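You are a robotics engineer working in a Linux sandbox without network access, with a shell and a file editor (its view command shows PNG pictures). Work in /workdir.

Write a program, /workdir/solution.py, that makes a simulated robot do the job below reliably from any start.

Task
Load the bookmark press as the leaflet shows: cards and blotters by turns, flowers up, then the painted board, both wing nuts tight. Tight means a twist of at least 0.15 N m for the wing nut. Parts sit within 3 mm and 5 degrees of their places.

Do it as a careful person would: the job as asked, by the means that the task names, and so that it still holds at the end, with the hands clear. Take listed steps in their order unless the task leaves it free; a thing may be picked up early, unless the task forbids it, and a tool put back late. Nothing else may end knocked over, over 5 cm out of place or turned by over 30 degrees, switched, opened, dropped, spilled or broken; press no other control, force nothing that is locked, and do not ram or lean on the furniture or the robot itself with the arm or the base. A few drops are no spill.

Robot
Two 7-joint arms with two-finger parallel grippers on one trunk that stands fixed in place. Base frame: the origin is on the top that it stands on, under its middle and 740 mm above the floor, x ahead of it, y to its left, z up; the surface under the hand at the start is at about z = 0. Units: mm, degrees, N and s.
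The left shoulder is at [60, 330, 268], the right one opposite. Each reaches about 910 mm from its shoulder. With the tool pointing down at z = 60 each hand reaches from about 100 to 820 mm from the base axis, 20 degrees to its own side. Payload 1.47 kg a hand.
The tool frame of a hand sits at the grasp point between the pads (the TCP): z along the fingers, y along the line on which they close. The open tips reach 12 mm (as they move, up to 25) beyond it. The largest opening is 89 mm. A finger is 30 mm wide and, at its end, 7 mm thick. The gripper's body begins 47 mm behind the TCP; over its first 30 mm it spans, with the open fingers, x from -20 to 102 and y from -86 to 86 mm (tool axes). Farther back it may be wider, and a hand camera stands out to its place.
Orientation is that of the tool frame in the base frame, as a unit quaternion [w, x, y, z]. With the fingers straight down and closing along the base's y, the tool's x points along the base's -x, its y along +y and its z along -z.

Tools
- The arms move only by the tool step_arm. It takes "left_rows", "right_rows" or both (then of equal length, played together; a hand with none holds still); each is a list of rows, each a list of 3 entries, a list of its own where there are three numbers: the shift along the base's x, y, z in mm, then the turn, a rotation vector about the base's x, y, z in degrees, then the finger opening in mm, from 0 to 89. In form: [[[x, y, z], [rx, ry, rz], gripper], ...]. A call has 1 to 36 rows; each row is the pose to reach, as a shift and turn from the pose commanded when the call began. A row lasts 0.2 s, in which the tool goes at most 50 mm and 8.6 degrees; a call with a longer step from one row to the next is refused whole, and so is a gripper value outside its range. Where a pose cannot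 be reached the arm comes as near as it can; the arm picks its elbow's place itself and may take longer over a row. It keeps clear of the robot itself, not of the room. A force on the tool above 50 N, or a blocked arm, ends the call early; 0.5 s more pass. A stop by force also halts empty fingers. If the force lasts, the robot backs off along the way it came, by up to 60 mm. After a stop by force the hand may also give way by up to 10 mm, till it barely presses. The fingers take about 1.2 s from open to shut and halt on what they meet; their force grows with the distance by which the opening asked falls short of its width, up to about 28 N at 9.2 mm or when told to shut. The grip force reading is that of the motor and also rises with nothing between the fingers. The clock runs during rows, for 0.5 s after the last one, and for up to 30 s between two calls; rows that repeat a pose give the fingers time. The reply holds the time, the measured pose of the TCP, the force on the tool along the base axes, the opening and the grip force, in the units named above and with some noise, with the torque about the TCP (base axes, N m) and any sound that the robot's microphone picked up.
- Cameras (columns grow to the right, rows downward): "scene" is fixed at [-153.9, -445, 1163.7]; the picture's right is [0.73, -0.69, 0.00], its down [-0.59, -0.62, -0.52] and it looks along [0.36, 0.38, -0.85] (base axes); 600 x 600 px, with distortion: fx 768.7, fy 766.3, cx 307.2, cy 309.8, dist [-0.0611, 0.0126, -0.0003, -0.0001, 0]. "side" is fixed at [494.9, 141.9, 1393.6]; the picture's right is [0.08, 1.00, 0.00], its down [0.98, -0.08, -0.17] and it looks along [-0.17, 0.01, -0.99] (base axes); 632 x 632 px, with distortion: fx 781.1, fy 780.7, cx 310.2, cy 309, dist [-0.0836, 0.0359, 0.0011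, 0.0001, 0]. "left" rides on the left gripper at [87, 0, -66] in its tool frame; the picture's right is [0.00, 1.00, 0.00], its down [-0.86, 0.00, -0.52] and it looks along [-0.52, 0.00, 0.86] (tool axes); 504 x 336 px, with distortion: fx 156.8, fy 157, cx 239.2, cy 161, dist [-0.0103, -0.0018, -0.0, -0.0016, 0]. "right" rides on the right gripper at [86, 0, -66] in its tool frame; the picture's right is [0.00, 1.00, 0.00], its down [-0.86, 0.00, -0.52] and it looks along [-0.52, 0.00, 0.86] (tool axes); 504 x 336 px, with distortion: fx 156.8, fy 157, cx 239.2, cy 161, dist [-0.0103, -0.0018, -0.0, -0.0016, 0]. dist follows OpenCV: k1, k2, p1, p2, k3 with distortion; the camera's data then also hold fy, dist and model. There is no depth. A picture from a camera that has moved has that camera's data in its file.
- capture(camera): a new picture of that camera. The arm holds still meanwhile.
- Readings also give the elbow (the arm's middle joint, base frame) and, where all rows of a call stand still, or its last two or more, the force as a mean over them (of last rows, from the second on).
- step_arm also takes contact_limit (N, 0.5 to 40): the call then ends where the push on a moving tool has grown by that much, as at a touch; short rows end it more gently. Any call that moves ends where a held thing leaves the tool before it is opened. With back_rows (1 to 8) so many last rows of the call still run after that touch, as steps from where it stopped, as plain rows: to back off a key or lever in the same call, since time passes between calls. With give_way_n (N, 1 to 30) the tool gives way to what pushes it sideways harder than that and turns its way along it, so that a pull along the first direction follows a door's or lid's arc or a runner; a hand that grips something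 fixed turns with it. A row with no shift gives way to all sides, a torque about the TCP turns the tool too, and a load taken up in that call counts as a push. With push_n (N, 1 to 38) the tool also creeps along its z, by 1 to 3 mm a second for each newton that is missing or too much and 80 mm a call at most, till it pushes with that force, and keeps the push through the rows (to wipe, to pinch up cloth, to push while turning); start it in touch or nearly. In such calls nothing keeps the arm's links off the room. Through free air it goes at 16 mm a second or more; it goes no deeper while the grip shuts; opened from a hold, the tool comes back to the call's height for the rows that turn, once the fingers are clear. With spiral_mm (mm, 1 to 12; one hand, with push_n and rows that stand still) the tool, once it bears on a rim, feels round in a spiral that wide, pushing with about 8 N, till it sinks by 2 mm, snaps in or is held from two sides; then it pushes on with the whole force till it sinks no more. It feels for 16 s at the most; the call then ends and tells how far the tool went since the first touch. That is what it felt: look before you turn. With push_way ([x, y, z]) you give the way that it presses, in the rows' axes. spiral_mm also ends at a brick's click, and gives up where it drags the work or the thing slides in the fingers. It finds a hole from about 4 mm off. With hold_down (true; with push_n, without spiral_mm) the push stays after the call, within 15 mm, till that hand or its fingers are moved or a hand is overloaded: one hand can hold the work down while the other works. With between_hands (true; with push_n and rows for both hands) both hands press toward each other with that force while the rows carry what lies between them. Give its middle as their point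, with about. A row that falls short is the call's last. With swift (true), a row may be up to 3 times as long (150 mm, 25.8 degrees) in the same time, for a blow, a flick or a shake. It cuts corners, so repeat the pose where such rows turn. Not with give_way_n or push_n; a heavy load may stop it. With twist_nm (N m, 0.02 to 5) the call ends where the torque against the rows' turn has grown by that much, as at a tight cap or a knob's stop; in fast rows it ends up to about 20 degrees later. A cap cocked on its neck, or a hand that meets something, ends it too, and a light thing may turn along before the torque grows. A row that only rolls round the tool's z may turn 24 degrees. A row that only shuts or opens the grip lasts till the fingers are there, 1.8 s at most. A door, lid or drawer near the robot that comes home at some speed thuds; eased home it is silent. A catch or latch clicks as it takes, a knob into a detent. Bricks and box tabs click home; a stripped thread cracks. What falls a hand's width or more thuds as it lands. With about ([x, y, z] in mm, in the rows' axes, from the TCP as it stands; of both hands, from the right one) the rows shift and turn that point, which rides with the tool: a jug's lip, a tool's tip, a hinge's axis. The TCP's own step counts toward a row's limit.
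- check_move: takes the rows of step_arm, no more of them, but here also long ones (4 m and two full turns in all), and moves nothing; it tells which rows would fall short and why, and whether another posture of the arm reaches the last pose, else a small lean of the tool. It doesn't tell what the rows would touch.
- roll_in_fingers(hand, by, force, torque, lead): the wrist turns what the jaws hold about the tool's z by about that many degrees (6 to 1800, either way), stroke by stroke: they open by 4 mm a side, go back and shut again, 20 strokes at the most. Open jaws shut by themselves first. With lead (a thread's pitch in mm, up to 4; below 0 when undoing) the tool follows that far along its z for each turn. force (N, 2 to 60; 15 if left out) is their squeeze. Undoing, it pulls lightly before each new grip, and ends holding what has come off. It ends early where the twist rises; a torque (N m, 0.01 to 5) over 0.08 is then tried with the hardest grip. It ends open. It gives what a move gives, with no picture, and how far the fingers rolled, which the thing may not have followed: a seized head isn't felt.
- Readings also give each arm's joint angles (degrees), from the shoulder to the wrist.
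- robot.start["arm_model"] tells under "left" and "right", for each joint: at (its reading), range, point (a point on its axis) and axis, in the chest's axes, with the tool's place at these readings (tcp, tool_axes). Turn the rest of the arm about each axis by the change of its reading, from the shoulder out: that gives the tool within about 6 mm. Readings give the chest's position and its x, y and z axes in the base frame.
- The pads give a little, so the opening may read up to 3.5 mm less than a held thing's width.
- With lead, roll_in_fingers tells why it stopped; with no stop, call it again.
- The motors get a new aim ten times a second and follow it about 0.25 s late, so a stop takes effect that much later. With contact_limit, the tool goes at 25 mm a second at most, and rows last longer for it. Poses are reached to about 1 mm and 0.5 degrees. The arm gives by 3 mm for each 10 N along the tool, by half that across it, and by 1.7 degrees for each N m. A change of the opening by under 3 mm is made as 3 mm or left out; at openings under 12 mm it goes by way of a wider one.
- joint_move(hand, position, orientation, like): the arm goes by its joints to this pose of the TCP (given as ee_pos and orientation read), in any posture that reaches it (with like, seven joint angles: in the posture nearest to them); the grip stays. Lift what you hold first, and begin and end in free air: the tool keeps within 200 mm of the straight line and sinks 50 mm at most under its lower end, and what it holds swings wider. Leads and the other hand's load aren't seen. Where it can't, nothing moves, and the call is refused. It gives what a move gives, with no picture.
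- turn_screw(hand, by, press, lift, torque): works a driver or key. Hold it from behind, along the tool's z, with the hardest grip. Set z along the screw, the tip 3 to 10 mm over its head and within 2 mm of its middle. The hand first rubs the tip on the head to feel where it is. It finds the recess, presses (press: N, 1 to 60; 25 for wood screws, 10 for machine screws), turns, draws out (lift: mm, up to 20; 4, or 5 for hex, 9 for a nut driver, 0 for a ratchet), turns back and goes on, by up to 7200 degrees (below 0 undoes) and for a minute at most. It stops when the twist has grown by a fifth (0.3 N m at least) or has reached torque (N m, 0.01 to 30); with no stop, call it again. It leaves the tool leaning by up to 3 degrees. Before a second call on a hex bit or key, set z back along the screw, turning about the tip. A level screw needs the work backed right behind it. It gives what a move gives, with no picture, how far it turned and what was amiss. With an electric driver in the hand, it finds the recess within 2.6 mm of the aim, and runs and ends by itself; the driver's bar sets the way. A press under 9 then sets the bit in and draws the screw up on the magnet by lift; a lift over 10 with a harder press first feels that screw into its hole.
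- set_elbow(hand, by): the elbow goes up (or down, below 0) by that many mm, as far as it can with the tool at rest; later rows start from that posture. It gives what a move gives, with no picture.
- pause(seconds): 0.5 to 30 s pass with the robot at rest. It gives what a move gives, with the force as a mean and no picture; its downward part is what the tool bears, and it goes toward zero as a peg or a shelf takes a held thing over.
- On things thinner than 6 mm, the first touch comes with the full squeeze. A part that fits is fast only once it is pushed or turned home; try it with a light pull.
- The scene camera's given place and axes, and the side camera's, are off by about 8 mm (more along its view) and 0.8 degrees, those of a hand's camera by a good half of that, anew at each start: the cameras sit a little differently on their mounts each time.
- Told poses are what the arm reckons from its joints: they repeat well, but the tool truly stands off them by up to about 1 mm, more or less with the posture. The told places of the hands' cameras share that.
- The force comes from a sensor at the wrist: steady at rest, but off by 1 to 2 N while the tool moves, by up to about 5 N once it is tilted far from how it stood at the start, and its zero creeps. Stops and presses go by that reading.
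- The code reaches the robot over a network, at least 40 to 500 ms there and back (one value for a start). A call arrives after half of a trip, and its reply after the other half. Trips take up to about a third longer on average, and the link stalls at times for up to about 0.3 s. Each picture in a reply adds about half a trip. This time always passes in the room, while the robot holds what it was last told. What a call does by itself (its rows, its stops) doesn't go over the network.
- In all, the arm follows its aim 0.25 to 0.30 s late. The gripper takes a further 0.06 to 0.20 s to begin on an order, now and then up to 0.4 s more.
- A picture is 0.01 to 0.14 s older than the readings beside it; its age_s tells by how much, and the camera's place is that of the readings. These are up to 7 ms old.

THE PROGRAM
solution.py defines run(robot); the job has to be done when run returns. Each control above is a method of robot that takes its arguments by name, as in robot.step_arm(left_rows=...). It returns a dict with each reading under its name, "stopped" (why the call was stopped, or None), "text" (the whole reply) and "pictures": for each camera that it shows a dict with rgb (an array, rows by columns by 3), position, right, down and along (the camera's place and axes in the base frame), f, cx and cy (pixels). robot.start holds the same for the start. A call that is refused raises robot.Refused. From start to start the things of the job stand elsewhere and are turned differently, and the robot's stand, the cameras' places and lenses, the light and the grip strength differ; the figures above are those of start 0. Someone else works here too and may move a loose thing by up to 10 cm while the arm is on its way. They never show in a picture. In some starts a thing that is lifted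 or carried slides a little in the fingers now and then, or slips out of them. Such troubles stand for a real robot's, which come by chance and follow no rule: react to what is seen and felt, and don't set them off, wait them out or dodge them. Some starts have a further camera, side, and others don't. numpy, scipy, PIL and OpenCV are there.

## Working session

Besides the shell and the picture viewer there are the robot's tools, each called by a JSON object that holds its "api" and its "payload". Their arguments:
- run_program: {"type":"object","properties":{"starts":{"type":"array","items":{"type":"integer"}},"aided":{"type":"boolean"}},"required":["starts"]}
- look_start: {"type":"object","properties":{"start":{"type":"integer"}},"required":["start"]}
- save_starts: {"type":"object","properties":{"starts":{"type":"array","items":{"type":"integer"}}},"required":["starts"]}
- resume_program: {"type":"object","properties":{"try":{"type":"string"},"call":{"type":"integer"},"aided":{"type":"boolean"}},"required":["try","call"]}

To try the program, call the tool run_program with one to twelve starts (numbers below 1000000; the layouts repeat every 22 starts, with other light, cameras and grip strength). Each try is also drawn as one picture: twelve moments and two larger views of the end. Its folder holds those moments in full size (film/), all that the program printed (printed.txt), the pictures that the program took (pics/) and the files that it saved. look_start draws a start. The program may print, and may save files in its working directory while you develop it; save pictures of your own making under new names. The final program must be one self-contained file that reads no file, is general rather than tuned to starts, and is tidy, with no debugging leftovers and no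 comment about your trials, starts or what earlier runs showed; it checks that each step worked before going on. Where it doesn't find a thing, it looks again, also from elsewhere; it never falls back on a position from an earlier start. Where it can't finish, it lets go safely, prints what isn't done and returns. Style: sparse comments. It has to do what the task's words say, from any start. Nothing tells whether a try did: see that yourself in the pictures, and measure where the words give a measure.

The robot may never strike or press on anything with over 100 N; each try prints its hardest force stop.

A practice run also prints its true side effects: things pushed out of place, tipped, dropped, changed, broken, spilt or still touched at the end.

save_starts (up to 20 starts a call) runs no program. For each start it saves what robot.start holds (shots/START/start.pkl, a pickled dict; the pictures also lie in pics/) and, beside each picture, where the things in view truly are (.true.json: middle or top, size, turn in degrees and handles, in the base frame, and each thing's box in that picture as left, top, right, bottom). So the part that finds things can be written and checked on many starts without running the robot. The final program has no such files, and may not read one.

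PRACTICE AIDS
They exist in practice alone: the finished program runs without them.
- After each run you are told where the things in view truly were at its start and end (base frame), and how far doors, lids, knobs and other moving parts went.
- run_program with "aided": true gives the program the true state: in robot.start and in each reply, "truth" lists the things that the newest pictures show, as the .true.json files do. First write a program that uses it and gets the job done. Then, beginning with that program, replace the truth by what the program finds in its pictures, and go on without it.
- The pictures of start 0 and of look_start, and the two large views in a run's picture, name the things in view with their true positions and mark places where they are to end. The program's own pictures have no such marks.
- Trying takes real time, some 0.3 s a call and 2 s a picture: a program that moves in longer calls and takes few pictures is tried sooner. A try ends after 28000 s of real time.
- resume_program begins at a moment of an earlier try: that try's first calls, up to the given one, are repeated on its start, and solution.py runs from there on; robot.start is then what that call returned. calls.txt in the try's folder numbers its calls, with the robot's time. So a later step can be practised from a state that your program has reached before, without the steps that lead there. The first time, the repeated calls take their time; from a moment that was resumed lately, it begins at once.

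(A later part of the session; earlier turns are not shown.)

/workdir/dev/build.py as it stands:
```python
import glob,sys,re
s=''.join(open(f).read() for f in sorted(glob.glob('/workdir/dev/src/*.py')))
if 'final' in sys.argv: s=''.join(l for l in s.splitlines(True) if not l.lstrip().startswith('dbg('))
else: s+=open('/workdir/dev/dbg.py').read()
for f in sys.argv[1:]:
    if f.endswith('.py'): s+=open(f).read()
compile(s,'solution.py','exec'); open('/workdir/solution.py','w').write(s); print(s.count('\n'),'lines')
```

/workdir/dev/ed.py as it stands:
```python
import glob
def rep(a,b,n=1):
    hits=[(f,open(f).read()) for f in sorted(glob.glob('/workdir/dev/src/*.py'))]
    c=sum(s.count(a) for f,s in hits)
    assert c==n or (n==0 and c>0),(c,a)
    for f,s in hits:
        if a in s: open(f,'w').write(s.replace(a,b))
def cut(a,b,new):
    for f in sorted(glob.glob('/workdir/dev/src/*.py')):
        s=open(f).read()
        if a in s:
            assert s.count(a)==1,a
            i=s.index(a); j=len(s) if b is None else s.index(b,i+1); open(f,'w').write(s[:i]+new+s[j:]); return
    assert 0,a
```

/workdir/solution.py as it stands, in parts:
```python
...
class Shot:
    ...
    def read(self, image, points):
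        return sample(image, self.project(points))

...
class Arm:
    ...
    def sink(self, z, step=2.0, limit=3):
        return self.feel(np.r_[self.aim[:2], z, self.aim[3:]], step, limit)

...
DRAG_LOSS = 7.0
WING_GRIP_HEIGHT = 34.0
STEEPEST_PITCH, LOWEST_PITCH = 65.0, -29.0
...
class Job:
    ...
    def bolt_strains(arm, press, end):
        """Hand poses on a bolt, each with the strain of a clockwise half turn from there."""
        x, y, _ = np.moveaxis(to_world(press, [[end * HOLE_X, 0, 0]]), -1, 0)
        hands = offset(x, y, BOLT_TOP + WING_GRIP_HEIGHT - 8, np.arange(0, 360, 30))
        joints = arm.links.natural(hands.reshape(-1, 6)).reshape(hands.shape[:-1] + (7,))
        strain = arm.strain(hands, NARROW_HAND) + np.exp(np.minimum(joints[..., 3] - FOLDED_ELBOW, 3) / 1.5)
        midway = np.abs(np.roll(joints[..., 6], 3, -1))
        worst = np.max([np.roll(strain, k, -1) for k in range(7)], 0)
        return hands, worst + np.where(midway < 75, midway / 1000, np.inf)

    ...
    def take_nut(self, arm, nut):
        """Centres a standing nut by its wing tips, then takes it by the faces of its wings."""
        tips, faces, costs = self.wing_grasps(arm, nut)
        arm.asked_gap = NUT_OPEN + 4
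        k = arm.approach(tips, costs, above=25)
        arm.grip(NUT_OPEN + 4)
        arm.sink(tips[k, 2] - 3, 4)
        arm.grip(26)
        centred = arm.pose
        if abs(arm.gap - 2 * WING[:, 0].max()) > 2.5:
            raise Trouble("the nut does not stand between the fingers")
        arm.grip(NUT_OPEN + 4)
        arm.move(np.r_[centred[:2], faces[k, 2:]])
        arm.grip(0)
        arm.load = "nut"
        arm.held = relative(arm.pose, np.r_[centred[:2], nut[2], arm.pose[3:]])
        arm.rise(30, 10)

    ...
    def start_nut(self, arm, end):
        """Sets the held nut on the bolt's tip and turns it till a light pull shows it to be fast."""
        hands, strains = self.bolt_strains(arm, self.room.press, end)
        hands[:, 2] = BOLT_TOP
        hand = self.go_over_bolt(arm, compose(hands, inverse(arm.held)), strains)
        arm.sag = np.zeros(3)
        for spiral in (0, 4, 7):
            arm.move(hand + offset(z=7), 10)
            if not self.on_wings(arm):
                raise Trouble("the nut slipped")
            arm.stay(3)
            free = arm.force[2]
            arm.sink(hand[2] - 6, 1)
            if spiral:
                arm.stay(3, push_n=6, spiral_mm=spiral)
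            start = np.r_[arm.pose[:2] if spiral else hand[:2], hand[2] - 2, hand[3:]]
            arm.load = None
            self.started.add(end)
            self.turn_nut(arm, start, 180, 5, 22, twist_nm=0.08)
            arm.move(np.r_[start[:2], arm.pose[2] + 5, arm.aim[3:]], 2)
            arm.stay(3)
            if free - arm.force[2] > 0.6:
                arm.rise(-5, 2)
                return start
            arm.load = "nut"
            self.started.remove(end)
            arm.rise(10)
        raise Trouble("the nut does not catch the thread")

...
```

```bash
cd /workdir && python - <<'E'
exec(open('dev/ed.py').read())
rep("WING_GRIP_HEIGHT = 34.0","WING_GRIP_HEIGHT = 35.0")
rep("BOLT_TOP + WING_GRIP_HEIGHT - 8","BOLT_TOP + WING_GRIP_HEIGHT - 9")
rep("arm.sink(tips[k, 2] - 3, 4)","arm.sink(tips[k, 2] - 4, 4)")
rep("hand[:2], hand[2] - 2, hand[3:]]","hand[:2], hand[2] - 3, hand[3:]]")
E
python dev/build.py final && python dev/lint.py; diff solution.py dev/solution_038.py; sed -n 560,1080p solution.py
```

```text
1921 lines
1096c1096
< WING_GRIP_HEIGHT = 35.0
---
> WING_GRIP_HEIGHT = 34.0
1490c1490
<         hands = offset(x, y, BOLT_TOP + WING_GRIP_HEIGHT - 9, np.arange(0, 360, 30))
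---
>         hands = offset(x, y, BOLT_TOP + WING_GRIP_HEIGHT - 8, np.arange(0, 360, 30))
1753c1753
<         arm.sink(tips[k, 2] - 4, 4)
---
>         arm.sink(tips[k, 2] - 3, 4)
1794c1794
<             start = np.r_[arm.pose[:2] if spiral else hand[:2], hand[2] - 3, hand[3:]]
---
>             start = np.r_[arm.pose[:2] if spiral else hand[:2], hand[2] - 2, hand[3:]]
        weights = weights + weight
    metal = cv2.GaussianBlur(total / weights, (0, 0), 3)
    along_lines = np.max([np.roll(metal, way, (0, 1)) + np.roll(metal, -way, (0, 1))
                          for way in np.rint(14 * heading(np.arange(0, 180, 15))[:, :2]).astype(int)], 0) / 2
    score = (metal - along_lines) * allowed
    found = []
    while len(found) < count and score.max() > 0.05:
        found.append(points[np.unravel_index(score.argmax(), score.shape)])
        score[length(points - found[-1]) < 32] = 0
    return found


def middle_of(nut):
    return to_world(nut, NUT_MIDDLE)[..., 0, :]


def resting_nuts(states):
    """Nut poses from x and y of the middle, the height of what it lies on, and its angles."""
    poses = states * [0, 0, 0, 1, 1, 1]
    poses[:, :2] = states[:, :2] - middle_of(poses)[:, :2]
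    poses[:, 2] = states[:, 2] - to_world(poses, NUT_POINTS)[..., 2].min(1)
    return poses


def nut_scores(shots, images, poses, blur):
    """How well the pictures show the silhouettes of nuts in these poses."""
    total = 0
    axes = axes_of(poses)
    for shot, image in zip(shots, images):
        view = unit(to_local(poses, shot.place)[:, 0] - NUT_MIDDLE)
        who, edge = np.nonzero((view @ NUT_FACES[0].T) * (view @ NUT_FACES[1].T) < 0)
        out = np.cross(NUT_STRETCHES[edge], view[who])
        step = blur * unit(out) * np.sign((out * (NUT_FACES[0] + NUT_FACES[1])[edge]).sum(1, keepdims=True))
        pairs = np.stack([NUT_POINTS[edge] - step, NUT_POINTS[edge] + step], 1)
        values = shot.read(image, pairs @ axes[who].swapaxes(1, 2) + poses[who, None, :3])
        metal, light = (values[:, 0] - values[:, 1]).T
        evidence = metal + 0.7 * np.tanh(np.abs(light) / 0.2) - 0.25
        total = total + np.bincount(who, evidence * length(out), len(poses))
    return total / (100 * len(shots))


def fit_nut(shots, near, radius, floors):
    """The nut pose that explains the pictures best, and its score."""
    images = [np.dstack([metal_of(s), np.log(cv2.GaussianBlur(s.rgb.mean(-1), (0, 0), 0.6) + 15)]) for s in shots]
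    random = np.random.default_rng(0)
    shifts = np.arange(-radius, radius + 1, 3.0)
    results = []
    for floor in floors:
        for pitches, roll, give, handicap in (([0], LYING, 0, 0), ([0], 0, 0, 0), ([-15, 15], 92, 1, 0.05)):
            yaws = np.arange(0, 360 if roll else 180, 15)
            states = grid(near[0] + shifts, near[1] + shifts, [floor], yaws, pitches, [roll])
            for blur, keep in zip(np.geomspace(2.2, 0.7, 7), (30, 16, 10, 8, 6, 4, 1)):
                scores = nut_scores(shots, images, resting_nuts(states), blur)
                best = states[np.argsort(-scores)[:keep]]
                spread = blur ** 2 * np.array([0.25, 0.25, 0, 1.5, 2 * give, 2 * give])
                states = np.vstack([best, best[random.integers(keep, size=300)] + random.normal(0, spread, (300, 6))])
                states[:, 5] = np.minimum(states[:, 5], LYING - 0.8 * np.abs(states[:, 4]))
            results.append((resting_nuts(best)[0], scores.max() - handicap))
    return max(results, key=lambda result: result[1])


class Relief:
    """The heights of table, tray floor, rims, rails and press round a nut."""

    def __init__(self, shots, near, room):
        self.low, self.room = near[:2] - 70, room
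        seen = {z: mosaic(shots, cells(self.low, near[:2] + 70, 1, z)) for z in (0, RIM_TOP, RAIL_TOP)}
        table, tray = (cv2.GaussianBlur(seen[0][..., labels].sum(-1), (0, 0), 5) for labels in ([TABLE], [TRAY, LEAF]))
        in_tray = ndimage.maximum_filter(tray, 41) > 0.4
        heights = np.select([(seen[RAIL_TOP][..., WOOD] > 0.75) & (ndimage.maximum_filter(table, 25) < 0.3),
                             seen[RIM_TOP][..., WOOD] > 0.75, tray > table], [RAIL_TOP, RIM_TOP, TRAY_FLOOR])
        self.heights = ndimage.maximum_filter(heights * in_tray, 3)

    def at(self, points):
        cell = np.rint(points[..., :2] - self.low).astype(int)
        k = np.clip(cell, 0, len(self.heights) - 2)
        press = self.room.press
        return np.select([bolt_distance(press, points) < 6, sheet_distance(press, points) < 2, (k == cell).all(-1),
                          self.room.free_radius(points, overhang=True) == 0],
                         [BOLT_TOP, press[2], self.heights[k[..., 0], k[..., 1]], RAIL_TOP])


def nut_grasps(nut, height_at):
    """Hand poses that get the nut between the pads, the openings for them, and how doubtful each is."""
    yaw, pitch, roll, along = grid(np.arange(0, 360, 15), (-27, -20, -10, 0, 15, 30, 45, 55, 65), (-20, -10, 0, 10, 20),
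                                   np.arange(-10, 11, 2)).T
    points = to_world(nut, NUT_POINTS)
    hands = offset(*middle_of(nut), nut[3] + yaw, pitch, roll)
    hands[:, :3] += (along * np.where(pitch, 1, 2))[:, None] * heading(hands[:, 3])
    across = to_local(hands, points)[..., 1]
    gaps = np.ptp(across, axis=1) + 9
    reach = tip_reach(gaps - 9)
    hands = compose(hands, offset(-PAD_HALF * np.sign(pitch), (across.max(1) + across.min(1)) / 2, reach))
    x, side, out = grid(np.linspace(-PAD_HALF, PAD_HALF, 8), [-1, 1], [-4, 0, 4, 8]).T
    tips = to_world(hands, offset(x, side * (gaps[:, None] / 2 + out), -reach[:, None])[..., :3])
    lowest = np.concatenate([tips, to_world(hands, HEEL)], 1)
    hands[:, 2] += (height_at(lowest) - lowest[..., 2]).max(1) + 0.7
    across = to_local(hands, points)[..., 1]
    hands[:, :3] += (across.max(1) + across.min(1))[:, None] / 2 * heading(hands[:, 3] + 90)

    local = to_local(hands, points)
    depth = np.minimum(PAD_HALF - np.abs(local[..., 0]), local[..., 2] + reach[:, None])
    doubt, contacts = np.abs(roll) / 30, []
    for side in (-1, 1):
        levels = [np.where(depth > least, side * local[..., 1], -99) for least in (-1, 0.5, 1.5, 3)]
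        first, sure = levels[0].max(1), levels[1].max(1)
        doubt += sum(np.minimum(first - level.max(1), 3) for level in levels[1:]) / 3 + 9 * (levels[2].max(1) < -90)
        touching = (levels[1] > sure[:, None] - 0.8)[..., None]
        contacts.append((touching * local).sum(1) / touching.sum(1))
    span = contacts[1] - contacts[0]
    doubt += 3 * length(span[:, ::2]) / np.maximum(span[:, 1], 1) + np.maximum(0, 9 - span[:, 1]) / 2
    return hands, gaps, doubt


# ---------------------------------------------------------------- the room

LEAFLET_HALF_WIDTH, LEAFLET_DEPTH, LEAFLET_HEIGHT = 210.0, 190.0, 270.0
WALL_GAP = 250.0
POST_RADIUS, COLUMN_RADIUS = 42.0, 77.0
PILLAR_RADII = (POST_RADIUS, COLUMN_RADIUS, COLUMN_RADIUS)
MAP_LOW, MAP_HIGH = (-60, -780), (720, 780)


class Room:
    """The table, and what the arms have to keep clear of. Until it is seen, the worst is assumed."""

    def __init__(self, start):
        shoulders = [start["arm_model"][side]["point"][0] for side in ("left", "right")]
        self.pillars = np.vstack([np.zeros(3), np.add(shoulders, start["chest position"])]) * [1, 1, 0]
        self.wall = min(-640.0, start["right_ee_pos"][1] - 140)
        self.sides = (-390.0, 390.0)
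        self.leaflet_foot, self.leaflet_middle, self.leaflet_half = 460.0, 0.0, 1000.0
        self.press = None
        self.points = cells(MAP_LOW, MAP_HIGH, 4)
        self.bare = np.zeros(self.points.shape[:2], bool)

    def learn(self, shots):
        seen = mosaic(shots, self.points)
        xs, ys = self.points[:, 0, 0], self.points[0, :, 1]
        top = seen[(xs > 0) & (xs < 400)][..., [TABLE, TRAY]].sum(-1).mean(0)
        parts = ndimage.label(ndimage.grey_closing(top, 9) > 0.15)[0]
        self.sides = tuple(ys[parts == parts[np.abs(ys).argmin()]][[0, -1]])
        self.wall = min(self.wall, max(self.sides[0], -640) - WALL_GAP)

        paper = ndimage.uniform_filter(seen[..., GREY], (10, int(LEAFLET_HALF_WIDTH / 2)))
        step = (np.roll(paper, -5, 0) - np.roll(paper, 5, 0)) * ((xs > 400) & (xs < 630))[:, None]
        step *= (ys > self.sides[0] + 120) & (ys < self.sides[1] - 120)
        if step.max() > 0.4:
            self.leaflet_foot, self.leaflet_middle, _ = self.points[np.unravel_index(step.argmax(), step.shape)]
            self.leaflet_half = LEAFLET_HALF_WIDTH + 10
        self.bare = (seen[..., TABLE] > 0.6) & self.on_table(self.points)

    def on_table(self, points):
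        x, y = points[..., 0], points[..., 1]
        beside_leaflet = np.abs(y - self.leaflet_middle) > self.leaflet_half
        return ((y > self.sides[0] + 10) & (y < self.sides[1] - 10) & (x > -20)
                & (x < self.leaflet_foot - 15 + beside_leaflet * (LEAFLET_DEPTH - 15))
                & (length(points[..., None, :2] - self.pillars[:, :2]).min(-1) > 72))

    def free_radius(self, points, taken=(), overhang=False):
        """How far the bare table, perhaps with the air beside it, reaches round each point."""
        ys = self.points[..., 1]
        free = self.bare | overhang & ((ys < self.sides[0] + 16) | (ys > self.sides[1] - 16))
        for pose, is_sheet in taken:
            free &= sheet_distance(pose, self.points) > 0 if is_sheet else length(self.points[..., :2] - pose[:2]) > 24
        radius = 4 * ndimage.distance_transform_edt(free).astype(np.float32)
        return sample(radius, ((points[..., :2] - MAP_LOW) / 4)[..., ::-1])

    def clearance(self, points):
        x, y, z = np.moveaxis(points, -1, 0)
        leaflet = np.maximum.reduce([0.85 * (self.leaflet_foot - 10 - x) + 0.52 * z, z - LEAFLET_HEIGHT,
                                     np.abs(y - self.leaflet_middle) - self.leaflet_half])
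        post, *columns = self.pillars
        return np.minimum.reduce([leaflet, self.leaflet_foot + LEAFLET_DEPTH - 20 - x, y - self.wall,
                                  segment_distance(points, post, post + 120 * UP) - POST_RADIUS,
                                  segment_distance(points, post + [-30, 0, 140], post + [-200, 0, 750]) - 35]
                                 + [segment_distance(points, foot + 52 * UP, foot + 268 * UP) - COLUMN_RADIUS
                                    for foot in columns])

    def from_pillar(self, place):
        """The direction away from the nearest of the robot's pillars, and the distance from its side."""
        ways = (place[:3] - self.pillars) * [1, 1, 0]
        distances = length(ways) - PILLAR_RADII
        return unit(ways[distances.argmin()]), distances.min()

    def backed(self, hand, by):
        """The hand drawn back, half upward and half along its fingers; more flatly from under a pillar's bulge."""
        _, across, along = axes_of(hand).T
        way = UP + along + 1.4 * unit(along * [1, 1, 0]) * (along[2] < 0.97 and self.from_pillar(hand)[1] < 55)
        return hand + offset(*by * unit(way - (way @ across) * across))

    def lifted(self, hand, height):
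        """The hand raised to this height, and meanwhile drawn away from a pillar that it is near."""
        away, distance = self.from_pillar(hand)
        return hand + offset(*max(0, 95 - distance) * away + (height - hand[2]) * UP) * (hand[2] < height)

    def overlap(self, points):
        """How far each set of points has to rise to be clear of the table and the press."""
        heights = np.select([bolt_distance(self.press, points) < 10, sheet_distance(self.press, points) < 1],
                            [BOLT_TOP, self.press[2]])
        return np.maximum(0, (heights - points[..., 2]).max(-1))

    def press_clearance(self, points):
        z = points[..., 2]
        return np.minimum(np.maximum(sheet_distance(self.press, points), z - self.press[2]),
                          np.maximum(bolt_distance(self.press, points) - 19, z - BOLT_TOP - 10))


# ---------------------------------------------------------------- the arms

# x, y, z and radius in the hand's frame
WRIST = [[0, 0, 108, 54], [-92, 0, 75, 25], [0, 0, 175, 45], [0, 0, 247, 50]]
WIDE_HAND = np.vstack([WRIST, grid([0], [-55, 0, 55], [0], [20]), grid([0], [-58, 58], [65], [24])])
NARROW_HAND = np.vstack([WRIST, grid([-8, 8], [-19, 19], [-17], [11]), grid([0], [-26, 26], [12], [20]),
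                         grid([0], [-44, 44], [55], [24])])
SHEET_HAND = np.vstack([WIDE_HAND, grid([-80, 80], [0], [-15], [34])])
JOINT_RESERVE = np.array([5, 3, 5, 1, 5, 5, 10])
OTHER_ARM_RADIUS = 125.0
CRUISE, SHEET_CRUISE = 105.0, 85.0
WIDE_OPEN, NUT_OPEN, TOUCH_GAP = 89.0, 46.0, 14.0
SHEET_OPEN, SHEET_GRIP, SHEET_HOLD = 66.0, 51.0, 2 * HALF_WIDTH
REST = {"left": offset(330, 600, 330, -135), "right": offset(385, -515, 330, 150)}


class Linkage:
    """Kinematics of one arm, for many joint sets at once."""

    def __init__(self, model, chest):
        self.at = np.array(model["at"], float)
        self.low, self.high = np.array(model["range"], float).T
        self.axis = unit(np.array(model["axis"], float))
        self.point = np.array(list(model["point"]) + [model["tcp"]], float) + chest
        self.hand = np.array(model["tool_axes"], float).T @ DOWNWARD
        self.shoulder = self.point[0]
        self.cross = np.array([np.cross(np.eye(3), a) for a in self.axis])

    def forward(self, joints):
        """Places of the joints and the TCP, axes of the joints, axes of the hand."""
        angle = np.radians(joints - self.at)[:, :, None, None]
        own = np.eye(3) + np.sin(angle) * self.cross + (1 - np.cos(angle)) * (self.cross @ self.cross)
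        frame = np.eye(3)
        places, axes = [np.tile(self.shoulder, (len(joints), 1))], []
        for k in range(7):
            frame = frame @ own[:, k]
            axes.append(frame @ self.axis[k])
            places.append(places[-1] + frame @ (self.point[k + 1] - self.point[k]))
        return np.stack(places, 1), np.stack(axes, 1), frame @ self.hand

    def follow(self, joints, poses, rounds):
        """Moves the joints by the least amount to the poses."""
        goal = axes_of(poses)
        for _ in range(rounds):
            places, axes, hand = self.forward(joints)
            error = np.hstack([(poses[:, :3] - places[:, 7]) / 300, np.cross(hand, goal, axis=1).sum(2) / 2])
            jacobian = np.concatenate([np.cross(axes, places[:, 7:] - places[:, :7]) / 300, axes], 2)
            normal = jacobian.swapaxes(1, 2) @ jacobian + 1e-3 * np.eye(6)
            step = np.degrees(jacobian @ np.linalg.solve(normal, error[:, :, None]))[:, :, 0]
            joints = joints + step / np.maximum(1, np.abs(step).max(1, keepdims=True) / 25)
        return joints

    def natural(self, poses):
        """Joints for the poses with the elbow up."""
        azimuth = bearing(poses[:, :3] + 200 * axes_of(poses)[:, :, 2] - self.shoulder)
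        joints = np.tile([0.0, -15, 0, 130, 0, 65, 0], (len(poses), 1))
        joints[:, 0] = azimuth * np.sign(self.axis[0, 2])
        joints[:, 6] = wrap(poses[:, 3] - azimuth - 180) * -np.sign(self.axis[0, 2])
        joints = self.follow(joints, poses, 8)
        joints[:, 6] = wrap(joints[:, 6])
        return joints


def between(poses, step, turn=7.5):
    """The poses along straight lines through the given ones, without the first."""
    parts = []
    for a, b in zip(poses, poses[1:]):
        count = np.ceil(max(length(b[:3] - a[:3]) / step, length(b[3:] - a[3:]) / turn))
        parts.extend(np.linspace(a, b, int(count) + 1)[1:])
    return np.array(parts or poses[-1:])


def rows_for(start, poses, gap):
    turns = Rotation.from_matrix(axes_of(poses) @ axes_of(start).T).as_rotvec(degrees=True)
    turns -= 360 * unit(turns) * (np.abs(poses[:, 3:4] - start[3] - turns[:, 2:]) > 180)
    return [[shift, turn, float(gap)] for shift, turn in zip((poses - start)[:, :3].tolist(), turns.tolist())]


class Arm:
    def __init__(self, robot, side, room):
        self.robot, self.side, self.room = robot, side, room
        self.sign = 1 if side == "left" else -1
        self.links = Linkage(robot.start["arm_model"][side], robot.start["chest position"])
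        self.rest = REST[side]
        self.rest_joints = self.links.natural(self.rest[None])[0]
        self.resting_line = self.links.forward(self.rest_joints[None])[0][0, [0, 2, 4, 6, 7]]
        self.other = None
        self.sag, self.idle_twist = np.zeros(3), 0.0
        self.mount, self.gains, self.calibrated = np.zeros(6), np.ones(3, np.float32), False
        self.asked_gap, self.load, self.held = WIDE_OPEN, None, None
        self.note(robot.start)

    def note(self, reply):
        w, x, y, z = reply[self.side + "_orientation"]
        self.pose = pose_of(np.array(reply[self.side + "_ee_pos"], float),
                            Rotation.from_quat([x, y, z, w]).as_matrix() @ DOWNWARD)
        self.aim = self.pose
        self.joints = np.array(reply[self.side + "_joint angles"], float)
        self.gap, self.fell_short = reply[self.side + "_finger_gap"], "out of reach" in reply["text"]
        self.force, self.moment = np.array(reply[self.side + "_ft_force"]), np.array(reply[self.side + "_moment"])

    def play(self, rows, **options):
        """One call of step_arm. Rows count from the commanded pose, so that is kept track of as the aim."""
        shift, turn, _ = rows[-1]
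        aim = pose_of(self.aim[:3] + shift, Rotation.from_rotvec(turn, degrees=True).as_matrix() @ axes_of(self.aim))
        reply = self.robot.step_arm(**{self.side + "_rows": rows}, **options)
        self.note(reply)
        miss = relative(aim, self.pose)
        if not (reply["stopped"] or self.fell_short) and "push_n" in options:
            self.aim = np.r_[aim[:2], self.pose[2] - 0.4 * self.force[2], aim[3:]]
        elif not reply["stopped"] and length(miss) < 2.5:
            self.aim = compose(aim, 0.2 * miss * np.repeat([any(shift), length(turn) > 1e-6], 3))
        return reply["stopped"]

    def unwrapped(self, pose):
        return np.r_[pose[:3], self.aim[3] + wrap(pose[3] - self.aim[3]), pose[4:]]

    def run(self, poses, **options):
        """Plays the poses, one a row; tells why it was stopped, if it was."""
        start = self.aim
        for part in np.array_split(poses, np.ceil(len(poses) / 23)):
            stopped = self.play(rows_for(start, part, self.asked_gap), **options)
            if stopped:
                return stopped
            start = part[-1]
        return None

    def follow(self, poses):
        stopped = self.run(poses)
        miss = relative(poses[-1], self.pose)
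        if stopped or length(miss[:3]) > 8 or length(miss[3:]) > 4:
            raise Trouble(f"the {self.side} hand did not arrive ({stopped or 'out of reach'})")

    def move(self, pose, step=45):
        self.follow(between([self.aim, self.unwrapped(pose)], step))

    def rise(self, by, step=45):
        self.move(self.aim + offset(z=by), step)

    def feel(self, pose, step, limit=3):
        """Goes straight to the pose; tells whether it touched something on the way."""
        return bool(self.run(between([self.aim, self.unwrapped(pose)], step), contact_limit=limit))

    def sink(self, z, step=2.0, limit=3):
        return self.feel(np.r_[self.aim[:2], z, self.aim[3:]], step, limit)

    def stay(self, rows, **options):
        self.run(np.tile(self.aim, (rows, 1)), **options)

    def grip(self, gap):
        if gap != self.asked_gap or abs(gap - self.gap) > 3:
            self.asked_gap = gap
            self.stay(1)

    def shoot(self):
        picture = self.robot.capture(camera=self.side)["pictures"][self.side]
        return Shot(picture, self.gains, self.mount, self.pose, self.gap, self.room.pillars)

    @property
    def shape(self):
        if self.load in THICKNESS or self.asked_gap == SHEET_OPEN:
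            return SHEET_HAND
        return NARROW_HAND if self.asked_gap < 55 else WIDE_HAND

    def margins(self, poses, shape):
        """How far, in about mm, the arm stays from obstacles and from where it would halt; and its joints."""
        joints = self.links.natural(poses)
        places, _, hand = self.links.forward(joints)
        elbow, wrist = places[:, 3:4], places[:, 4:5]
        # the arm picks its own posture, so the wrist of a tilted hand may hang below it
        hanging = to_world(poses, [[0, 0, 247]]) - 76 * length(hand[:, None, None, :2, 2]) * UP
        centres = np.concatenate([wrist, (wrist + elbow) / 2, hanging, to_world(poses, shape[:, :3])], 1)
        radii = np.r_[55, 55, 50, shape[:, 3]]
        clear = self.room.clearance(centres)
        if self.room.press is not None:
            at_work = (sheet_distance(self.room.press, poses[:, None, :3]) < 0) | (shape is SHEET_HAND)
            clear = np.minimum(clear, self.room.press_clearance(centres) + 1000 * at_work)
        line = self.other.resting_line
        apart = segment_distance(centres[:, :, None], line[:-1], line[1:]).min(2) - OTHER_ARM_RADIUS
        slack = np.minimum(joints - self.links.low, self.links.high - joints) - JOINT_RESERVE
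        missed = (length(places[:, 7] - poses[:, :3]) > 3) | (np.abs(hand - axes_of(poses)).max((1, 2)) > 0.03)
        own = np.minimum.reduce([(apart - radii).min(1), (slack * [1, 1, 1, 6, 1, 1, 1]).min(1),
                                 joints[:, 3] - 35, 194 - 2 * np.abs(joints[:, 4]), 2 * joints[:, 5] + 10])
        return (clear - radii).min(1), own - 1000 * missed, joints

    def strain(self, poses, shape=WIDE_HAND):
        """A cost for each pose that grows near obstacles, and is infinite where the arm can't go."""
        room, own, _ = self.margins(poses.reshape(-1, 6), shape)
        strain = np.exp(-np.clip(np.minimum(room, own), -20, 100) / 12)
        return np.where((room > 0) & (own > -15), strain, np.inf).reshape(poses.shape[:-1])

    def can_follow(self, path):
        path = path + (self.unwrapped(path[0]) - path[0])
        checked = path[np.abs(path[:, 3] - self.aim[3]) < 320]
        rows = rows_for(self.aim, checked[::-(len(checked) // 36 + 1)][::-1], self.asked_gap)
        return f"{self.side} hand would fall short" not in self.robot.check_move(**{self.side + "_rows": rows})

    def route(self, goal, above, insist=False):
        """Poses that lead to just above the goal, from where it can be reached; or None."""
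        ways = []
        cruise = SHEET_CRUISE if self.load in THICKNESS else CRUISE
        near = self.unwrapped(goal)
        for end in (near, near - offset(yaw=360 * np.sign(near[3] - self.aim[3]))):
            short = self.room.backed(end, above)
            first, last = (self.room.lifted(p, cruise) for p in (self.aim, short))
            out, back = (offset(350, *p[1:4]) for p in (first, last))
            for vias in ([], [out], [back], [out, back]):
                path = between([self.aim, first, *vias, last, short], 45)
                room, own, joints = self.margins(np.vstack([self.pose, path]), self.shape)
                wrist = np.unwrap(np.r_[self.joints[6], joints[:, 6]], period=360)
                if insist or room.min() > min(0, room[0]) - 10:
                    cost = 5 * np.exp(-np.maximum(-30, own) / 15).sum() + 5 * np.exp(-room / 8).sum()
                    ways.append((cost + len(path) + 300 * (abs(wrist[-1]) > 180), np.vstack([path, end])))
        paths = [path for _, path in sorted(ways, key=lambda way: way[0])]
        for path in paths:
            if self.can_follow(path):
                return path[:-1]
        return paths[0][:-1] if insist else None

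    def approach(self, goals, costs=0, above=0):
        """Goes to, or to just above, the cheapest of the goals that it can reach; tells which."""
        self.other.park()
        way = length(goals[:, :3] - self.pose[:3]) / 1500 + np.abs(wrap(goals[:, 3] - self.pose[3])) / 600
        costs = costs + way + self.strain(goals, self.shape)
        for _ in range(3 * np.isfinite(costs).any()):
            k, path = self.cheapest_route(goals, costs.copy(), above)
            if path is not None:
                self.follow(path)
                if self.mend_posture():
                    return k
            self.unwind()
        raise Trouble(f"the {self.side} hand finds no way there")

    def cheapest_route(self, goals, costs, above):
        for _ in range(min(8, np.isfinite(costs).sum())):
            k = costs.argmin()
            path = self.route(goals[k], above)
            if path is not None:
                return k, path
            costs += 2 * (length(relative(goals[k], goals)) < 25)
            costs[k] = np.inf
        return None, None

    def mend_posture(self):
        """Raises the elbow; tells whether the joints of an upright hand are then as planned."""
        _, own, planned = self.margins(self.pose[None], WIDE_HAND)
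        now, best = self.links.forward(np.vstack([self.joints, planned]))[0][:, 3, 2]
        if best - now > 8 and own[0] > 10:
            with suppress(self.robot.Refused):
                self.note(self.robot.set_elbow(hand=self.side, by=float(best - now)))
        return length(self.pose[4:]) > 10 or np.abs(self.joints - planned).max() < 90

    def unwind(self):
        """Brings the joints back to their usual posture, high over the middle of the table."""
        pose = offset(345, 45 * self.sign, 330, 135 * self.sign)
        self.run(self.route(pose, 0, insist=True))
        if length(self.pose[:3] - pose[:3]) < 50:
            self.set_joints(self.links.natural(pose[None])[0])

    def set_joints(self, joints):
        change = np.abs(joints - self.joints).max()
        stages = np.linspace(self.joints, joints, int(change / 50 + 0.5) + 1)[1:]
        for stage in stages:
            places, _, hand = self.links.forward(stage[None])
            x, y, z, w = Rotation.from_matrix(hand[0] @ DOWNWARD).as_quat().tolist()
            with suppress(self.robot.Refused):
                self.note(self.robot.joint_move(hand=self.side, position=places[0, 7].tolist(),
                                                orientation=[w, x, y, z], like=stage.tolist()))

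    def park(self):
        if length(relative(self.rest, self.pose)) > 15:
            if abs(self.joints[4]) > 100:
                self.unwind()
            self.run(self.route(self.rest, 0, insist=True))
            if abs(self.joints[4]) < 60 and length(self.pose[:3] - self.rest[:3]) < 50:
                self.set_joints(self.rest_joints)

    def views(self, points, count, heights, pitches=(0,), yaw=None, turning=0.0):
        """Pictures of the points from different sides, near the yaw if one is given."""
        self.grip(WIDE_OPEN)
        middle = points.mean(0)
        span = np.arange(-150, 151, 25) if np.ptp(points, axis=0).max() > 100 else np.arange(-90, 91, 18)
        x, y, z, turn, pitch = grid(span, span, heights, np.arange(0, 360, 20), pitches).T
        hands = offset(middle[0] + x, middle[1] + y, z, turn + (yaw or 0), pitch)
        hands[:, :2] -= (axes_of(hands) @ LENS)[:, :2]
        eyes = to_world(hands, LENS[None])
        local = to_local(hands, points)
        ahead, aside, up = np.moveaxis(local - LENS, -1, 0)
        unseen = (ahead < 0.17 * up) | (np.abs(aside) > 0.6 * ahead - up) | hidden_by_hand(local, self.gap)
        for pillar in self.room.pillars:
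            unseen |= segment_distance(pillar[:2], eyes[..., :2], points[:, :2]) < 62
        press = self.room.press
        if press is not None and middle[2] < press[2] - 8:
            for share in np.array([0.4, 1]) * (press[2] - middle[2]) / (np.mean(heights) + LENS[2] - middle[2]):
                unseen |= sheet_distance(press, points + share * (eyes - points)) < 0
        sight = unit(eyes[:, 0] - middle)
        costs = 8 * unseen.mean(1) + length(eyes - points).mean(1) / 150 + 3 * (1 - sight[:, 2])
        if yaw is not None:
            costs += np.abs(wrap(turn)) / 50
        if press is not None:
            costs[(z < 75 + pitch) & (sheet_distance(press, hands[:, :3]) < 60)] = np.inf
        order = np.argsort(costs)[:2500]
        order = order[np.isfinite(self.strain(hands[order]))][:900]
        hands, sight, unseen, costs = hands[order], sight[order], unseen[order], costs[order]
        shots = []
        for _ in range(count):
            k = self.approach(hands, costs)
            shots.append(self.shoot())
            costs += 1.5 * np.exp(-(length(sight - sight[k]) / 0.45) ** 2) + 12 * (unseen & unseen[k]).mean(1)
            costs += turning * np.exp(-(wrap(hands[:, 3] - hands[k, 3]) / 60) ** 2)
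        return shots
```

{"api": "run_program", "payload": {"starts": [660,661,662,663,664,665,666,667,668,669,670]}}

```text
start 660: the program ran to its end; ended at 1207 s after 754 calls; force stops 0; side effects: none; picture: runs/059_start660/film.png
truly, at the start (base frame, mm): press base middle [313.0, 151.0, 25.0], turned -97.0 degrees; corrugated card middle [217.0, 442.0, 20.0], turned -90.0 degrees; daisy blotter middle [294.0, -108.0, 19.0], turned -90.0 degrees; corrugated card middle [303.0, 442.0, 20.0], turned -90.0 degrees; fern blotter middle [380.0, -108.0, 20.0], turned -90.0 degrees; corrugated card middle [389.0, 442.0, 20.0], turned -90.0 degrees; painted board middle [440.0, -132.0, 25.0], turned 71.0 degrees; wing nut middle [147.0, 35.0, 5.0], turned 45.0 degrees; wing nut middle [217.0, -220.0, 12.0], turned -166.0 degrees; bookmark press leaflet middle [624.0, 150.0, 133.0], turned -90.0 degrees; blotter tray middle [356.0, -108.0, 9.0], turned -90.0 degrees
truly, at the end (base frame, mm): press base middle [315.0, 149.0, 25.0], turned -99.0 degrees; corrugated card middle [315.0, 149.0, 22.0], turned 81.0 degrees; daisy blotter middle [315.0, 148.0, 19.0], turned -99.0 degrees; corrugated card middle [314.0, 148.0, 29.0], turned -99.0 degrees; fern blotter middle [314.0, 149.0, 26.0], turned -99.0 degrees; corrugated card middle [315.0, 149.0, 16.0], turned -99.0 degrees; painted board middle [315.0, 148.0, 37.0], turned 81.0 degrees; wing nut middle [328.0, 230.0, 52.0], turned -170.0 degrees; wing nut middle [301.0, 68.0, 52.0], turned 97.0 degrees; card tray middle [303.0, 442.0, 9.0], turned -90.0 degrees
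The press is loaded and both wing nuts are tight.

start 661: the program ran to its end; ended at 1081 s after 713 calls; force stops 0; side effects: none; picture: runs/059_start661/film.png
truly, at the start (base frame, mm): press base middle [350.0, 131.0, 25.0], turned -116.0 degrees; corrugated card middle [222.0, 461.0, 20.0], turned -102.0 degrees; daisy blotter middle [293.0, -130.0, 19.0], turned -90.0 degrees; corrugated card middle [306.0, 442.0, 20.0], turned -102.0 degrees; fern blotter middle [379.0, -130.0, 19.0], turned -90.0 degrees; corrugated card middle [390.0, 423.0, 20.0], turned -102.0 degrees; painted board middle [481.0, -165.0, 25.0], turned -34.0 degrees; wing nut middle [196.0, 147.0, 5.0], turned -19.0 degrees; wing nut middle [145.0, -154.0, 5.0], turned 147.0 degrees; bookmark press leaflet middle [624.0, 148.0, 133.0], turned -90.0 degrees; blotter tray middle [355.0, -130.0, 9.0], turned -90.0 degrees
truly, at the end (base frame, mm): press base middle [352.0, 132.0, 25.0], turned -120.0 degrees; corrugated card middle [351.0, 132.0, 22.0], turned 60.0 degrees; daisy blotter middle [352.0, 132.0, 19.0], turned -119.0 degrees; corrugated card middle [351.0, 132.0, 29.0], turned -120.0 degrees; fern blotter middle [351.0, 132.0, 26.0], turned -120.0 degrees; corrugated card middle [352.0, 132.0, 16.0], turned -120.0 degrees; painted board middle [352.0, 132.0, 37.0], turned 60.0 degrees; wing nut middle [311.0, 61.0, 52.0], turned -23.0 degrees; wing nut middle [392.0, 204.0, 52.0], turned -82.0 degrees; card tray middle [306.0, 442.0, 9.0], turned -102.0 degrees
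The press is loaded and both wing nuts are tight.

start 662: the program ran to its end; ended at 2893 s after 2070 calls; force stops 0; side effects: none; picture: runs/059_start662/film.png
truly, at the start (base frame, mm): press base middle [324.0, 97.0, 25.0], turned 17.0 degrees; corrugated card middle [243.0, 450.0, 20.0], turned -100.0 degrees; daisy blotter middle [259.0, -184.0, 19.0], turned -77.0 degrees; corrugated card middle [327.0, 436.0, 20.0], turned -100.0 degrees; fern blotter middle [343.0, -167.0, 19.0], turned -77.0 degrees; corrugated card middle [412.0, 422.0, 20.0], turned -100.0 degrees; painted board middle [348.0, -111.0, 26.0], turned -165.0 degrees; wing nut middle [199.0, -84.0, 11.0], turned -169.0 degrees; wing nut middle [170.0, -273.0, 9.0], turned -15.0 degrees; bookmark press leaflet middle [623.0, 36.0, 133.0], turned -87.0 degrees; blotter tray middle [319.0, -172.0, 9.0], turned -77.0 degrees
truly, at the end (base frame, mm): press base middle [324.0, 98.0, 25.0], turned 17.0 degrees; corrugated card middle [324.0, 98.0, 22.0], turned -164.0 degrees; daisy blotter middle [325.0, 98.0, 19.0], turned 17.0 degrees; corrugated card middle [325.0, 98.0, 29.0], turned -164.0 degrees; fern blotter middle [325.0, 98.0, 26.0], turned 16.0 degrees; corrugated card middle [325.0, 99.0, 16.0], turned -163.0 degrees; painted board middle [325.0, 98.0, 37.0], turned -164.0 degrees; wing nut middle [245.0, 75.0, 52.0], turned -79.0 degrees; wing nut middle [555.0, -342.0, 10.0], turned 48.0 degrees; card tray middle [321.0, 423.0, 9.0], turned -102.0 degrees
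Looking again: the nut is not where it should be.
Looking again: no wing nut is to be seen.
Looking again: no wing nut is to be seen.
Looking again: the right hand finds no way there.
Looking again: no wing nut is to be seen.
Looking again: the nut is not where it should be.
Looking again: no wing nut is to be seen.
Looking again: the left hand finds no way there.
Looking again: the right hand finds no way there.
Looking again: the left hand finds no way there.
Looking again: the nut does not stand between the fingers.
Stopped: the left hand finds no way there. Not done: the second wing nut.

start 663: the program ran to its end; ended at 1415 s after 887 calls; force stops 0; side effects: none; picture: runs/059_start663/film.png
truly, at the start (base frame, mm): press base middle [305.0, 145.0, 25.0], turned -171.0 degrees; corrugated card middle [242.0, 462.0, 20.0], turned -78.0 degrees; daisy blotter middle [211.0, -82.0, 19.0], turned -104.0 degrees; corrugated card middle [326.0, 479.0, 20.0], turned -78.0 degrees; fern blotter middle [295.0, -102.0, 19.0], turned -104.0 degrees; corrugated card middle [410.0, 497.0, 20.0], turned -78.0 degrees; painted board middle [442.0, -166.0, 19.0], turned -15.0 degrees; wing nut middle [145.0, -27.0, 12.0], turned -121.0 degrees; wing nut middle [140.0, -133.0, 11.0], turned 90.0 degrees; bookmark press leaflet middle [631.0, 132.0, 133.0], turned -90.0 degrees; blotter tray middle [272.0, -96.0, 9.0], turned -104.0 degrees
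truly, at the end (base frame, mm): press base middle [306.0, 145.0, 25.0], turned -173.0 degrees; corrugated card middle [307.0, 145.0, 29.0], turned -173.0 degrees; daisy blotter middle [306.0, 145.0, 19.0], turned -172.0 degrees; corrugated card middle [306.0, 146.0, 22.0], turned -173.0 degrees; fern blotter middle [307.0, 145.0, 26.0], turned -173.0 degrees; corrugated card middle [306.0, 145.0, 16.0], turned -173.0 degrees; painted board middle [306.0, 145.0, 37.0], turned 7.0 degrees; wing nut middle [388.0, 155.0, 52.0], turned -156.0 degrees; wing nut middle [225.0, 135.0, 52.0], turned 102.0 degrees; card tray middle [326.0, 479.0, 9.0], turned -78.0 degrees
Looking again: the right hand did not arrive (stopped in row 8 (right hand): the held thing left the tool; the commanded pose is now the measured one).
Looking again: the left hand did not arrive (stopped in row 23 (left hand): the held thing left the tool; the commanded pose is now the measured one).
The press is loaded and both wing nuts are tight.

start 664: the program ran to its end; ended at 1469 s after 1004 calls; force stops 0; side effects: none; picture: runs/059_start664/film.png
truly, at the start (base frame, mm): press base middle [406.0, 124.0, 25.0], turned 168.0 degrees; corrugated card middle [241.0, 348.0, 20.0], turned -77.0 degrees; daisy blotter middle [293.0, -130.0, 19.0], turned -90.0 degrees; corrugated card middle [324.0, 367.0, 20.0], turned -77.0 degrees; fern blotter middle [379.0, -130.0, 19.0], turned -90.0 degrees; corrugated card middle [408.0, 386.0, 20.0], turned -77.0 degrees; painted board middle [434.0, -154.0, 26.0], turned 0.0 degrees; wing nut middle [141.0, -26.0, 5.0], turned -119.0 degrees; wing nut middle [114.0, -143.0, 5.0], turned -69.0 degrees; bookmark press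 leaflet middle [629.0, 131.0, 133.0], turned -89.0 degrees; blotter tray middle [355.0, -130.0, 9.0], turned -90.0 degrees; card tray middle [324.0, 367.0, 9.0], turned -77.0 degrees
truly, at the end (base frame, mm): press base middle [364.0, 125.0, 25.0], turned 166.0 degrees; corrugated card middle [364.0, 126.0, 22.0], turned -13.0 degrees; daisy blotter middle [364.0, 126.0, 19.0], turned -13.0 degrees; corrugated card middle [364.0, 126.0, 29.0], turned 167.0 degrees; fern blotter middle [363.0, 126.0, 26.0], turned -13.0 degrees; corrugated card middle [365.0, 126.0, 16.0], turned 166.0 degrees; painted board middle [365.0, 126.0, 37.0], turned -13.0 degrees; wing nut middle [444.0, 106.0, 52.0], turned 70.0 degrees; wing nut middle [284.0, 144.0, 52.0], turned 97.0 degrees; card tray middle [324.0, 367.0, 9.0], turned -77.0 degrees
Looking again: the stack is not as high as it should be.
Looking again: the right hand did not arrive (stopped in row 7 (right hand): the held thing left the tool; the commanded pose is now the measured one).
The press is loaded and both wing nuts are tight.

start 665: the program ran to its end; ended at 1379 s after 770 calls; force stops 0; side effects: none; picture: runs/059_start665/film.png
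truly, at the start (base frame, mm): press base middle [72.0, 130.0, 25.0], turned 1.0 degrees; corrugated card middle [210.0, 468.0, 20.0], turned -95.0 degrees; daisy blotter middle [243.0, -80.0, 19.0], turned -90.0 degrees; corrugated card middle [296.0, 461.0, 20.0], turned -95.0 degrees; fern blotter middle [329.0, -80.0, 19.0], turned -90.0 degrees; corrugated card middle [381.0, 454.0, 20.0], turned -95.0 degrees; painted board middle [416.0, -134.0, 25.0], turned 162.0 degrees; wing nut middle [200.0, 61.0, 9.0], turned -16.0 degrees; wing nut middle [37.0, -142.0, 5.0], turned -144.0 degrees; bookmark press leaflet middle [574.0, 200.0, 133.0], turned -90.0 degrees; blotter tray middle [305.0, -80.0, 9.0], turned -90.0 degrees
truly, at the end (base frame, mm): press base middle [314.0, 185.0, 25.0], turned 21.0 degrees; corrugated card middle [314.0, 185.0, 29.0], turned -159.0 degrees; daisy blotter middle [313.0, 185.0, 19.0], turned -158.0 degrees; corrugated card middle [313.0, 185.0, 22.0], turned -158.0 degrees; fern blotter middle [314.0, 185.0, 26.0], turned -159.0 degrees; corrugated card middle [313.0, 185.0, 16.0], turned -159.0 degrees; painted board middle [313.0, 185.0, 37.0], turned -159.0 degrees; wing nut middle [238.0, 155.0, 52.0], turned 32.0 degrees; wing nut middle [390.0, 215.0, 52.0], turned 97.0 degrees; card tray middle [296.0, 461.0, 9.0], turned -95.0 degrees
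The press is loaded and both wing nuts are tight.

start 666: the program ran to its end; ended at 1356 s after 855 calls; force stops 0; side effects: none; picture: runs/059_start666/film.png
truly, at the start (base frame, mm): press base middle [121.0, 191.0, 25.0], turned 21.0 degrees; corrugated card middle [242.0, 451.0, 20.0], turned -87.0 degrees; daisy blotter middle [293.0, -130.0, 19.0], turned -90.0 degrees; corrugated card middle [327.0, 455.0, 20.0], turned -87.0 degrees; fern blotter middle [379.0, -131.0, 25.0], turned -90.0 degrees; corrugated card middle [413.0, 459.0, 20.0], turned -87.0 degrees; painted board middle [450.0, -189.0, 24.0], turned -122.0 degrees; wing nut middle [131.0, -95.0, 5.0], turned 78.0 degrees; wing nut middle [63.0, -100.0, 5.0], turned 176.0 degrees; blotter tray middle [355.0, -130.0, 9.0], turned -90.0 degrees; bookmark press leaflet middle [628.0, 168.0, 133.0], turned -91.0 degrees
truly, at the end (base frame, mm): press base middle [227.0, 114.0, 25.0], turned 5.0 degrees; corrugated card middle [227.0, 114.0, 29.0], turned -175.0 degrees; daisy blotter middle [227.0, 114.0, 19.0], turned 5.0 degrees; corrugated card middle [227.0, 113.0, 22.0], turned -175.0 degrees; fern blotter middle [227.0, 113.0, 26.0], turned 5.0 degrees; corrugated card middle [227.0, 114.0, 16.0], turned -175.0 degrees; painted board middle [227.0, 113.0, 37.0], turned 5.0 degrees; wing nut middle [309.0, 121.0, 52.0], turned 99.0 degrees; wing nut middle [145.0, 107.0, 52.0], turned -67.0 degrees; card tray middle [327.0, 455.0, 9.0], turned -87.0 degrees
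The press is loaded and both wing nuts are tight.

start 667: the program ran to its end; ended at 1345 s after 834 calls; force stops 0; side effects: none; picture: runs/059_start667/film.png
truly, at the start (base frame, mm): press base middle [292.0, 150.0, 25.0], turned -17.0 degrees; corrugated card middle [130.0, 530.0, 20.0], turned -91.0 degrees; daisy blotter middle [219.0, -72.0, 19.0], turned -94.0 degrees; corrugated card middle [216.0, 529.0, 20.0], turned -91.0 degrees; fern blotter middle [305.0, -78.0, 19.0], turned -94.0 degrees; corrugated card middle [302.0, 528.0, 20.0], turned -91.0 degrees; painted board middle [337.0, -56.0, 26.0], turned 13.0 degrees; wing nut middle [137.0, 151.0, 5.0], turned -65.0 degrees; wing nut middle [152.0, -96.0, 11.0], turned -74.0 degrees; bookmark press leaflet middle [567.0, 166.0, 133.0], turned -88.0 degrees; blotter tray middle [281.0, -77.0, 9.0], turned -94.0 degrees
truly, at the end (base frame, mm): press base middle [294.0, 154.0, 25.0], turned -20.0 degrees; corrugated card middle [295.0, 154.0, 22.0], turned 160.0 degrees; daisy blotter middle [295.0, 154.0, 19.0], turned 160.0 degrees; corrugated card middle [295.0, 154.0, 29.0], turned 160.0 degrees; fern blotter middle [295.0, 154.0, 26.0], turned -20.0 degrees; corrugated card middle [294.0, 154.0, 16.0], turned 160.0 degrees; painted board middle [295.0, 154.0, 37.0], turned 160.0 degrees; wing nut middle [217.0, 182.0, 52.0], turned -48.0 degrees; wing nut middle [371.0, 127.0, 52.0], turned -85.0 degrees; card tray middle [216.0, 529.0, 9.0], turned -91.0 degrees
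Looking again: the right hand did not arrive (stopped in row 16 (right hand): the held thing left the tool; the commanded pose is now the measured one).
The press is loaded and both wing nuts are tight.

start 668: the program ran to its end; ended at 1525 s after 774 calls; force stops 0; side effects: none; picture: runs/059_start668/film.png
truly, at the start (base frame, mm): press base middle [231.0, 222.0, 25.0], turned 94.0 degrees; corrugated card middle [231.0, 544.0, 20.0], turned -102.0 degrees; daisy blotter middle [293.0, -80.0, 19.0], turned -90.0 degrees; corrugated card middle [315.0, 526.0, 20.0], turned -102.0 degrees; fern blotter middle [379.0, -80.0, 19.0], turned -90.0 degrees; corrugated card middle [399.0, 508.0, 20.0], turned -102.0 degrees; painted board middle [467.0, -106.0, 24.0], turned 81.0 degrees; wing nut middle [186.0, 31.0, 8.0], turned 33.0 degrees; wing nut middle [169.0, -71.0, 5.0], turned 103.0 degrees; blotter tray middle [355.0, -80.0, 9.0], turned -90.0 degrees; bookmark press leaflet middle [624.0, 200.0, 133.0], turned -90.0 degrees
truly, at the end (base frame, mm): press base middle [259.0, 226.0, 25.0], turned 71.0 degrees; corrugated card middle [258.0, 225.0, 22.0], turned 71.0 degrees; daisy blotter middle [258.0, 225.0, 19.0], turned -109.0 degrees; corrugated card middle [259.0, 225.0, 29.0], turned -109.0 degrees; fern blotter middle [259.0, 225.0, 26.0], turned -109.0 degrees; corrugated card middle [259.0, 226.0, 16.0], turned -109.0 degrees; painted board middle [258.0, 225.0, 37.0], turned -109.0 degrees; wing nut middle [286.0, 303.0, 52.0], turned -84.0 degrees; wing nut middle [232.0, 148.0, 52.0], turned 92.0 degrees; card tray middle [315.0, 526.0, 9.0], turned -102.0 degrees
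The press is loaded and both wing nuts are tight.

start 669: the program ran to its end; ended at 1520 s after 788 calls; force stops 0; side effects: none; picture: runs/059_start669/film.png
truly, at the start (base frame, mm): press base middle [175.0, -132.0, 25.0], turned 6.0 degrees; corrugated card middle [201.0, 100.0, 20.0], turned -77.0 degrees; daisy blotter middle [293.0, -330.0, 19.0], turned -90.0 degrees; corrugated card middle [285.0, 119.0, 20.0], turned -77.0 degrees; fern blotter middle [379.0, -330.0, 19.0], turned -90.0 degrees; corrugated card middle [369.0, 138.0, 20.0], turned -77.0 degrees; painted board middle [435.0, -441.0, 20.0], turned -104.0 degrees; wing nut middle [153.0, -267.0, 5.0], turned 110.0 degrees; wing nut middle [178.0, -521.0, 5.0], turned 131.0 degrees; bookmark press leaflet middle [624.0, -50.0, 133.0], turned -90.0 degrees; blotter tray middle [355.0, -330.0, 9.0], turned -90.0 degrees; card tray middle [285.0, 119.0, 9.0], turned -77.0 degrees
truly, at the end (base frame, mm): press base middle [216.0, -115.0, 25.0], turned 2.0 degrees; corrugated card middle [216.0, -115.0, 16.0], turned 1.0 degrees; daisy blotter middle [217.0, -115.0, 19.0], turned 1.0 degrees; corrugated card middle [216.0, -115.0, 22.0], turned 2.0 degrees; fern blotter middle [216.0, -115.0, 26.0], turned 2.0 degrees; corrugated card middle [217.0, -115.0, 29.0], turned -178.0 degrees; painted board middle [217.0, -115.0, 37.0], turned 2.0 degrees; wing nut middle [134.0, -118.0, 52.0], turned 147.0 degrees; wing nut middle [298.0, -112.0, 52.0], turned 88.0 degrees; blotter tray middle [355.0, -330.0, 9.0], turned -90.0 degrees
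The press is loaded and both wing nuts are tight.

start 670: the program ran to its end; ended at 1359 s after 814 calls; force stops 0; side effects: none; picture: runs/059_start670/film.png
truly, at the start (base frame, mm): press base middle [209.0, 113.0, 25.0], turned 24.0 degrees; corrugated card middle [217.0, 453.0, 20.0], turned -87.0 degrees; daisy blotter middle [293.0, -130.0, 19.0], turned -90.0 degrees; corrugated card middle [303.0, 457.0, 20.0], turned -87.0 degrees; fern blotter middle [379.0, -131.0, 25.0], turned -90.0 degrees; corrugated card middle [389.0, 461.0, 20.0], turned -87.0 degrees; painted board middle [425.0, -216.0, 22.0], turned 22.0 degrees; wing nut middle [216.0, -93.0, 12.0], turned -92.0 degrees; wing nut middle [83.0, -182.0, 5.0], turned -124.0 degrees; blotter tray middle [355.0, -130.0, 9.0], turned -90.0 degrees; bookmark press leaflet middle [624.0, 150.0, 133.0], turned -90.0 degrees
truly, at the end (base frame, mm): press base middle [208.0, 117.0, 25.0], turned 24.0 degrees; corrugated card middle [208.0, 118.0, 29.0], turned -156.0 degrees; daisy blotter middle [208.0, 118.0, 19.0], turned 24.0 degrees; corrugated card middle [208.0, 118.0, 22.0], turned -156.0 degrees; fern blotter middle [208.0, 118.0, 26.0], turned 24.0 degrees; corrugated card middle [208.0, 118.0, 16.0], turned -156.0 degrees; painted board middle [208.0, 117.0, 37.0], turned 24.0 degrees; wing nut middle [133.0, 84.0, 52.0], turned -78.0 degrees; wing nut middle [283.0, 151.0, 52.0], turned 100.0 degrees; card tray middle [303.0, 457.0, 9.0], turned -87.0 degrees
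Looking again: the right hand did not arrive (stopped in row 10 (right hand): the held thing left the tool; the commanded pose is now the measured one).
The press is loaded and both wing nuts are tight.
```

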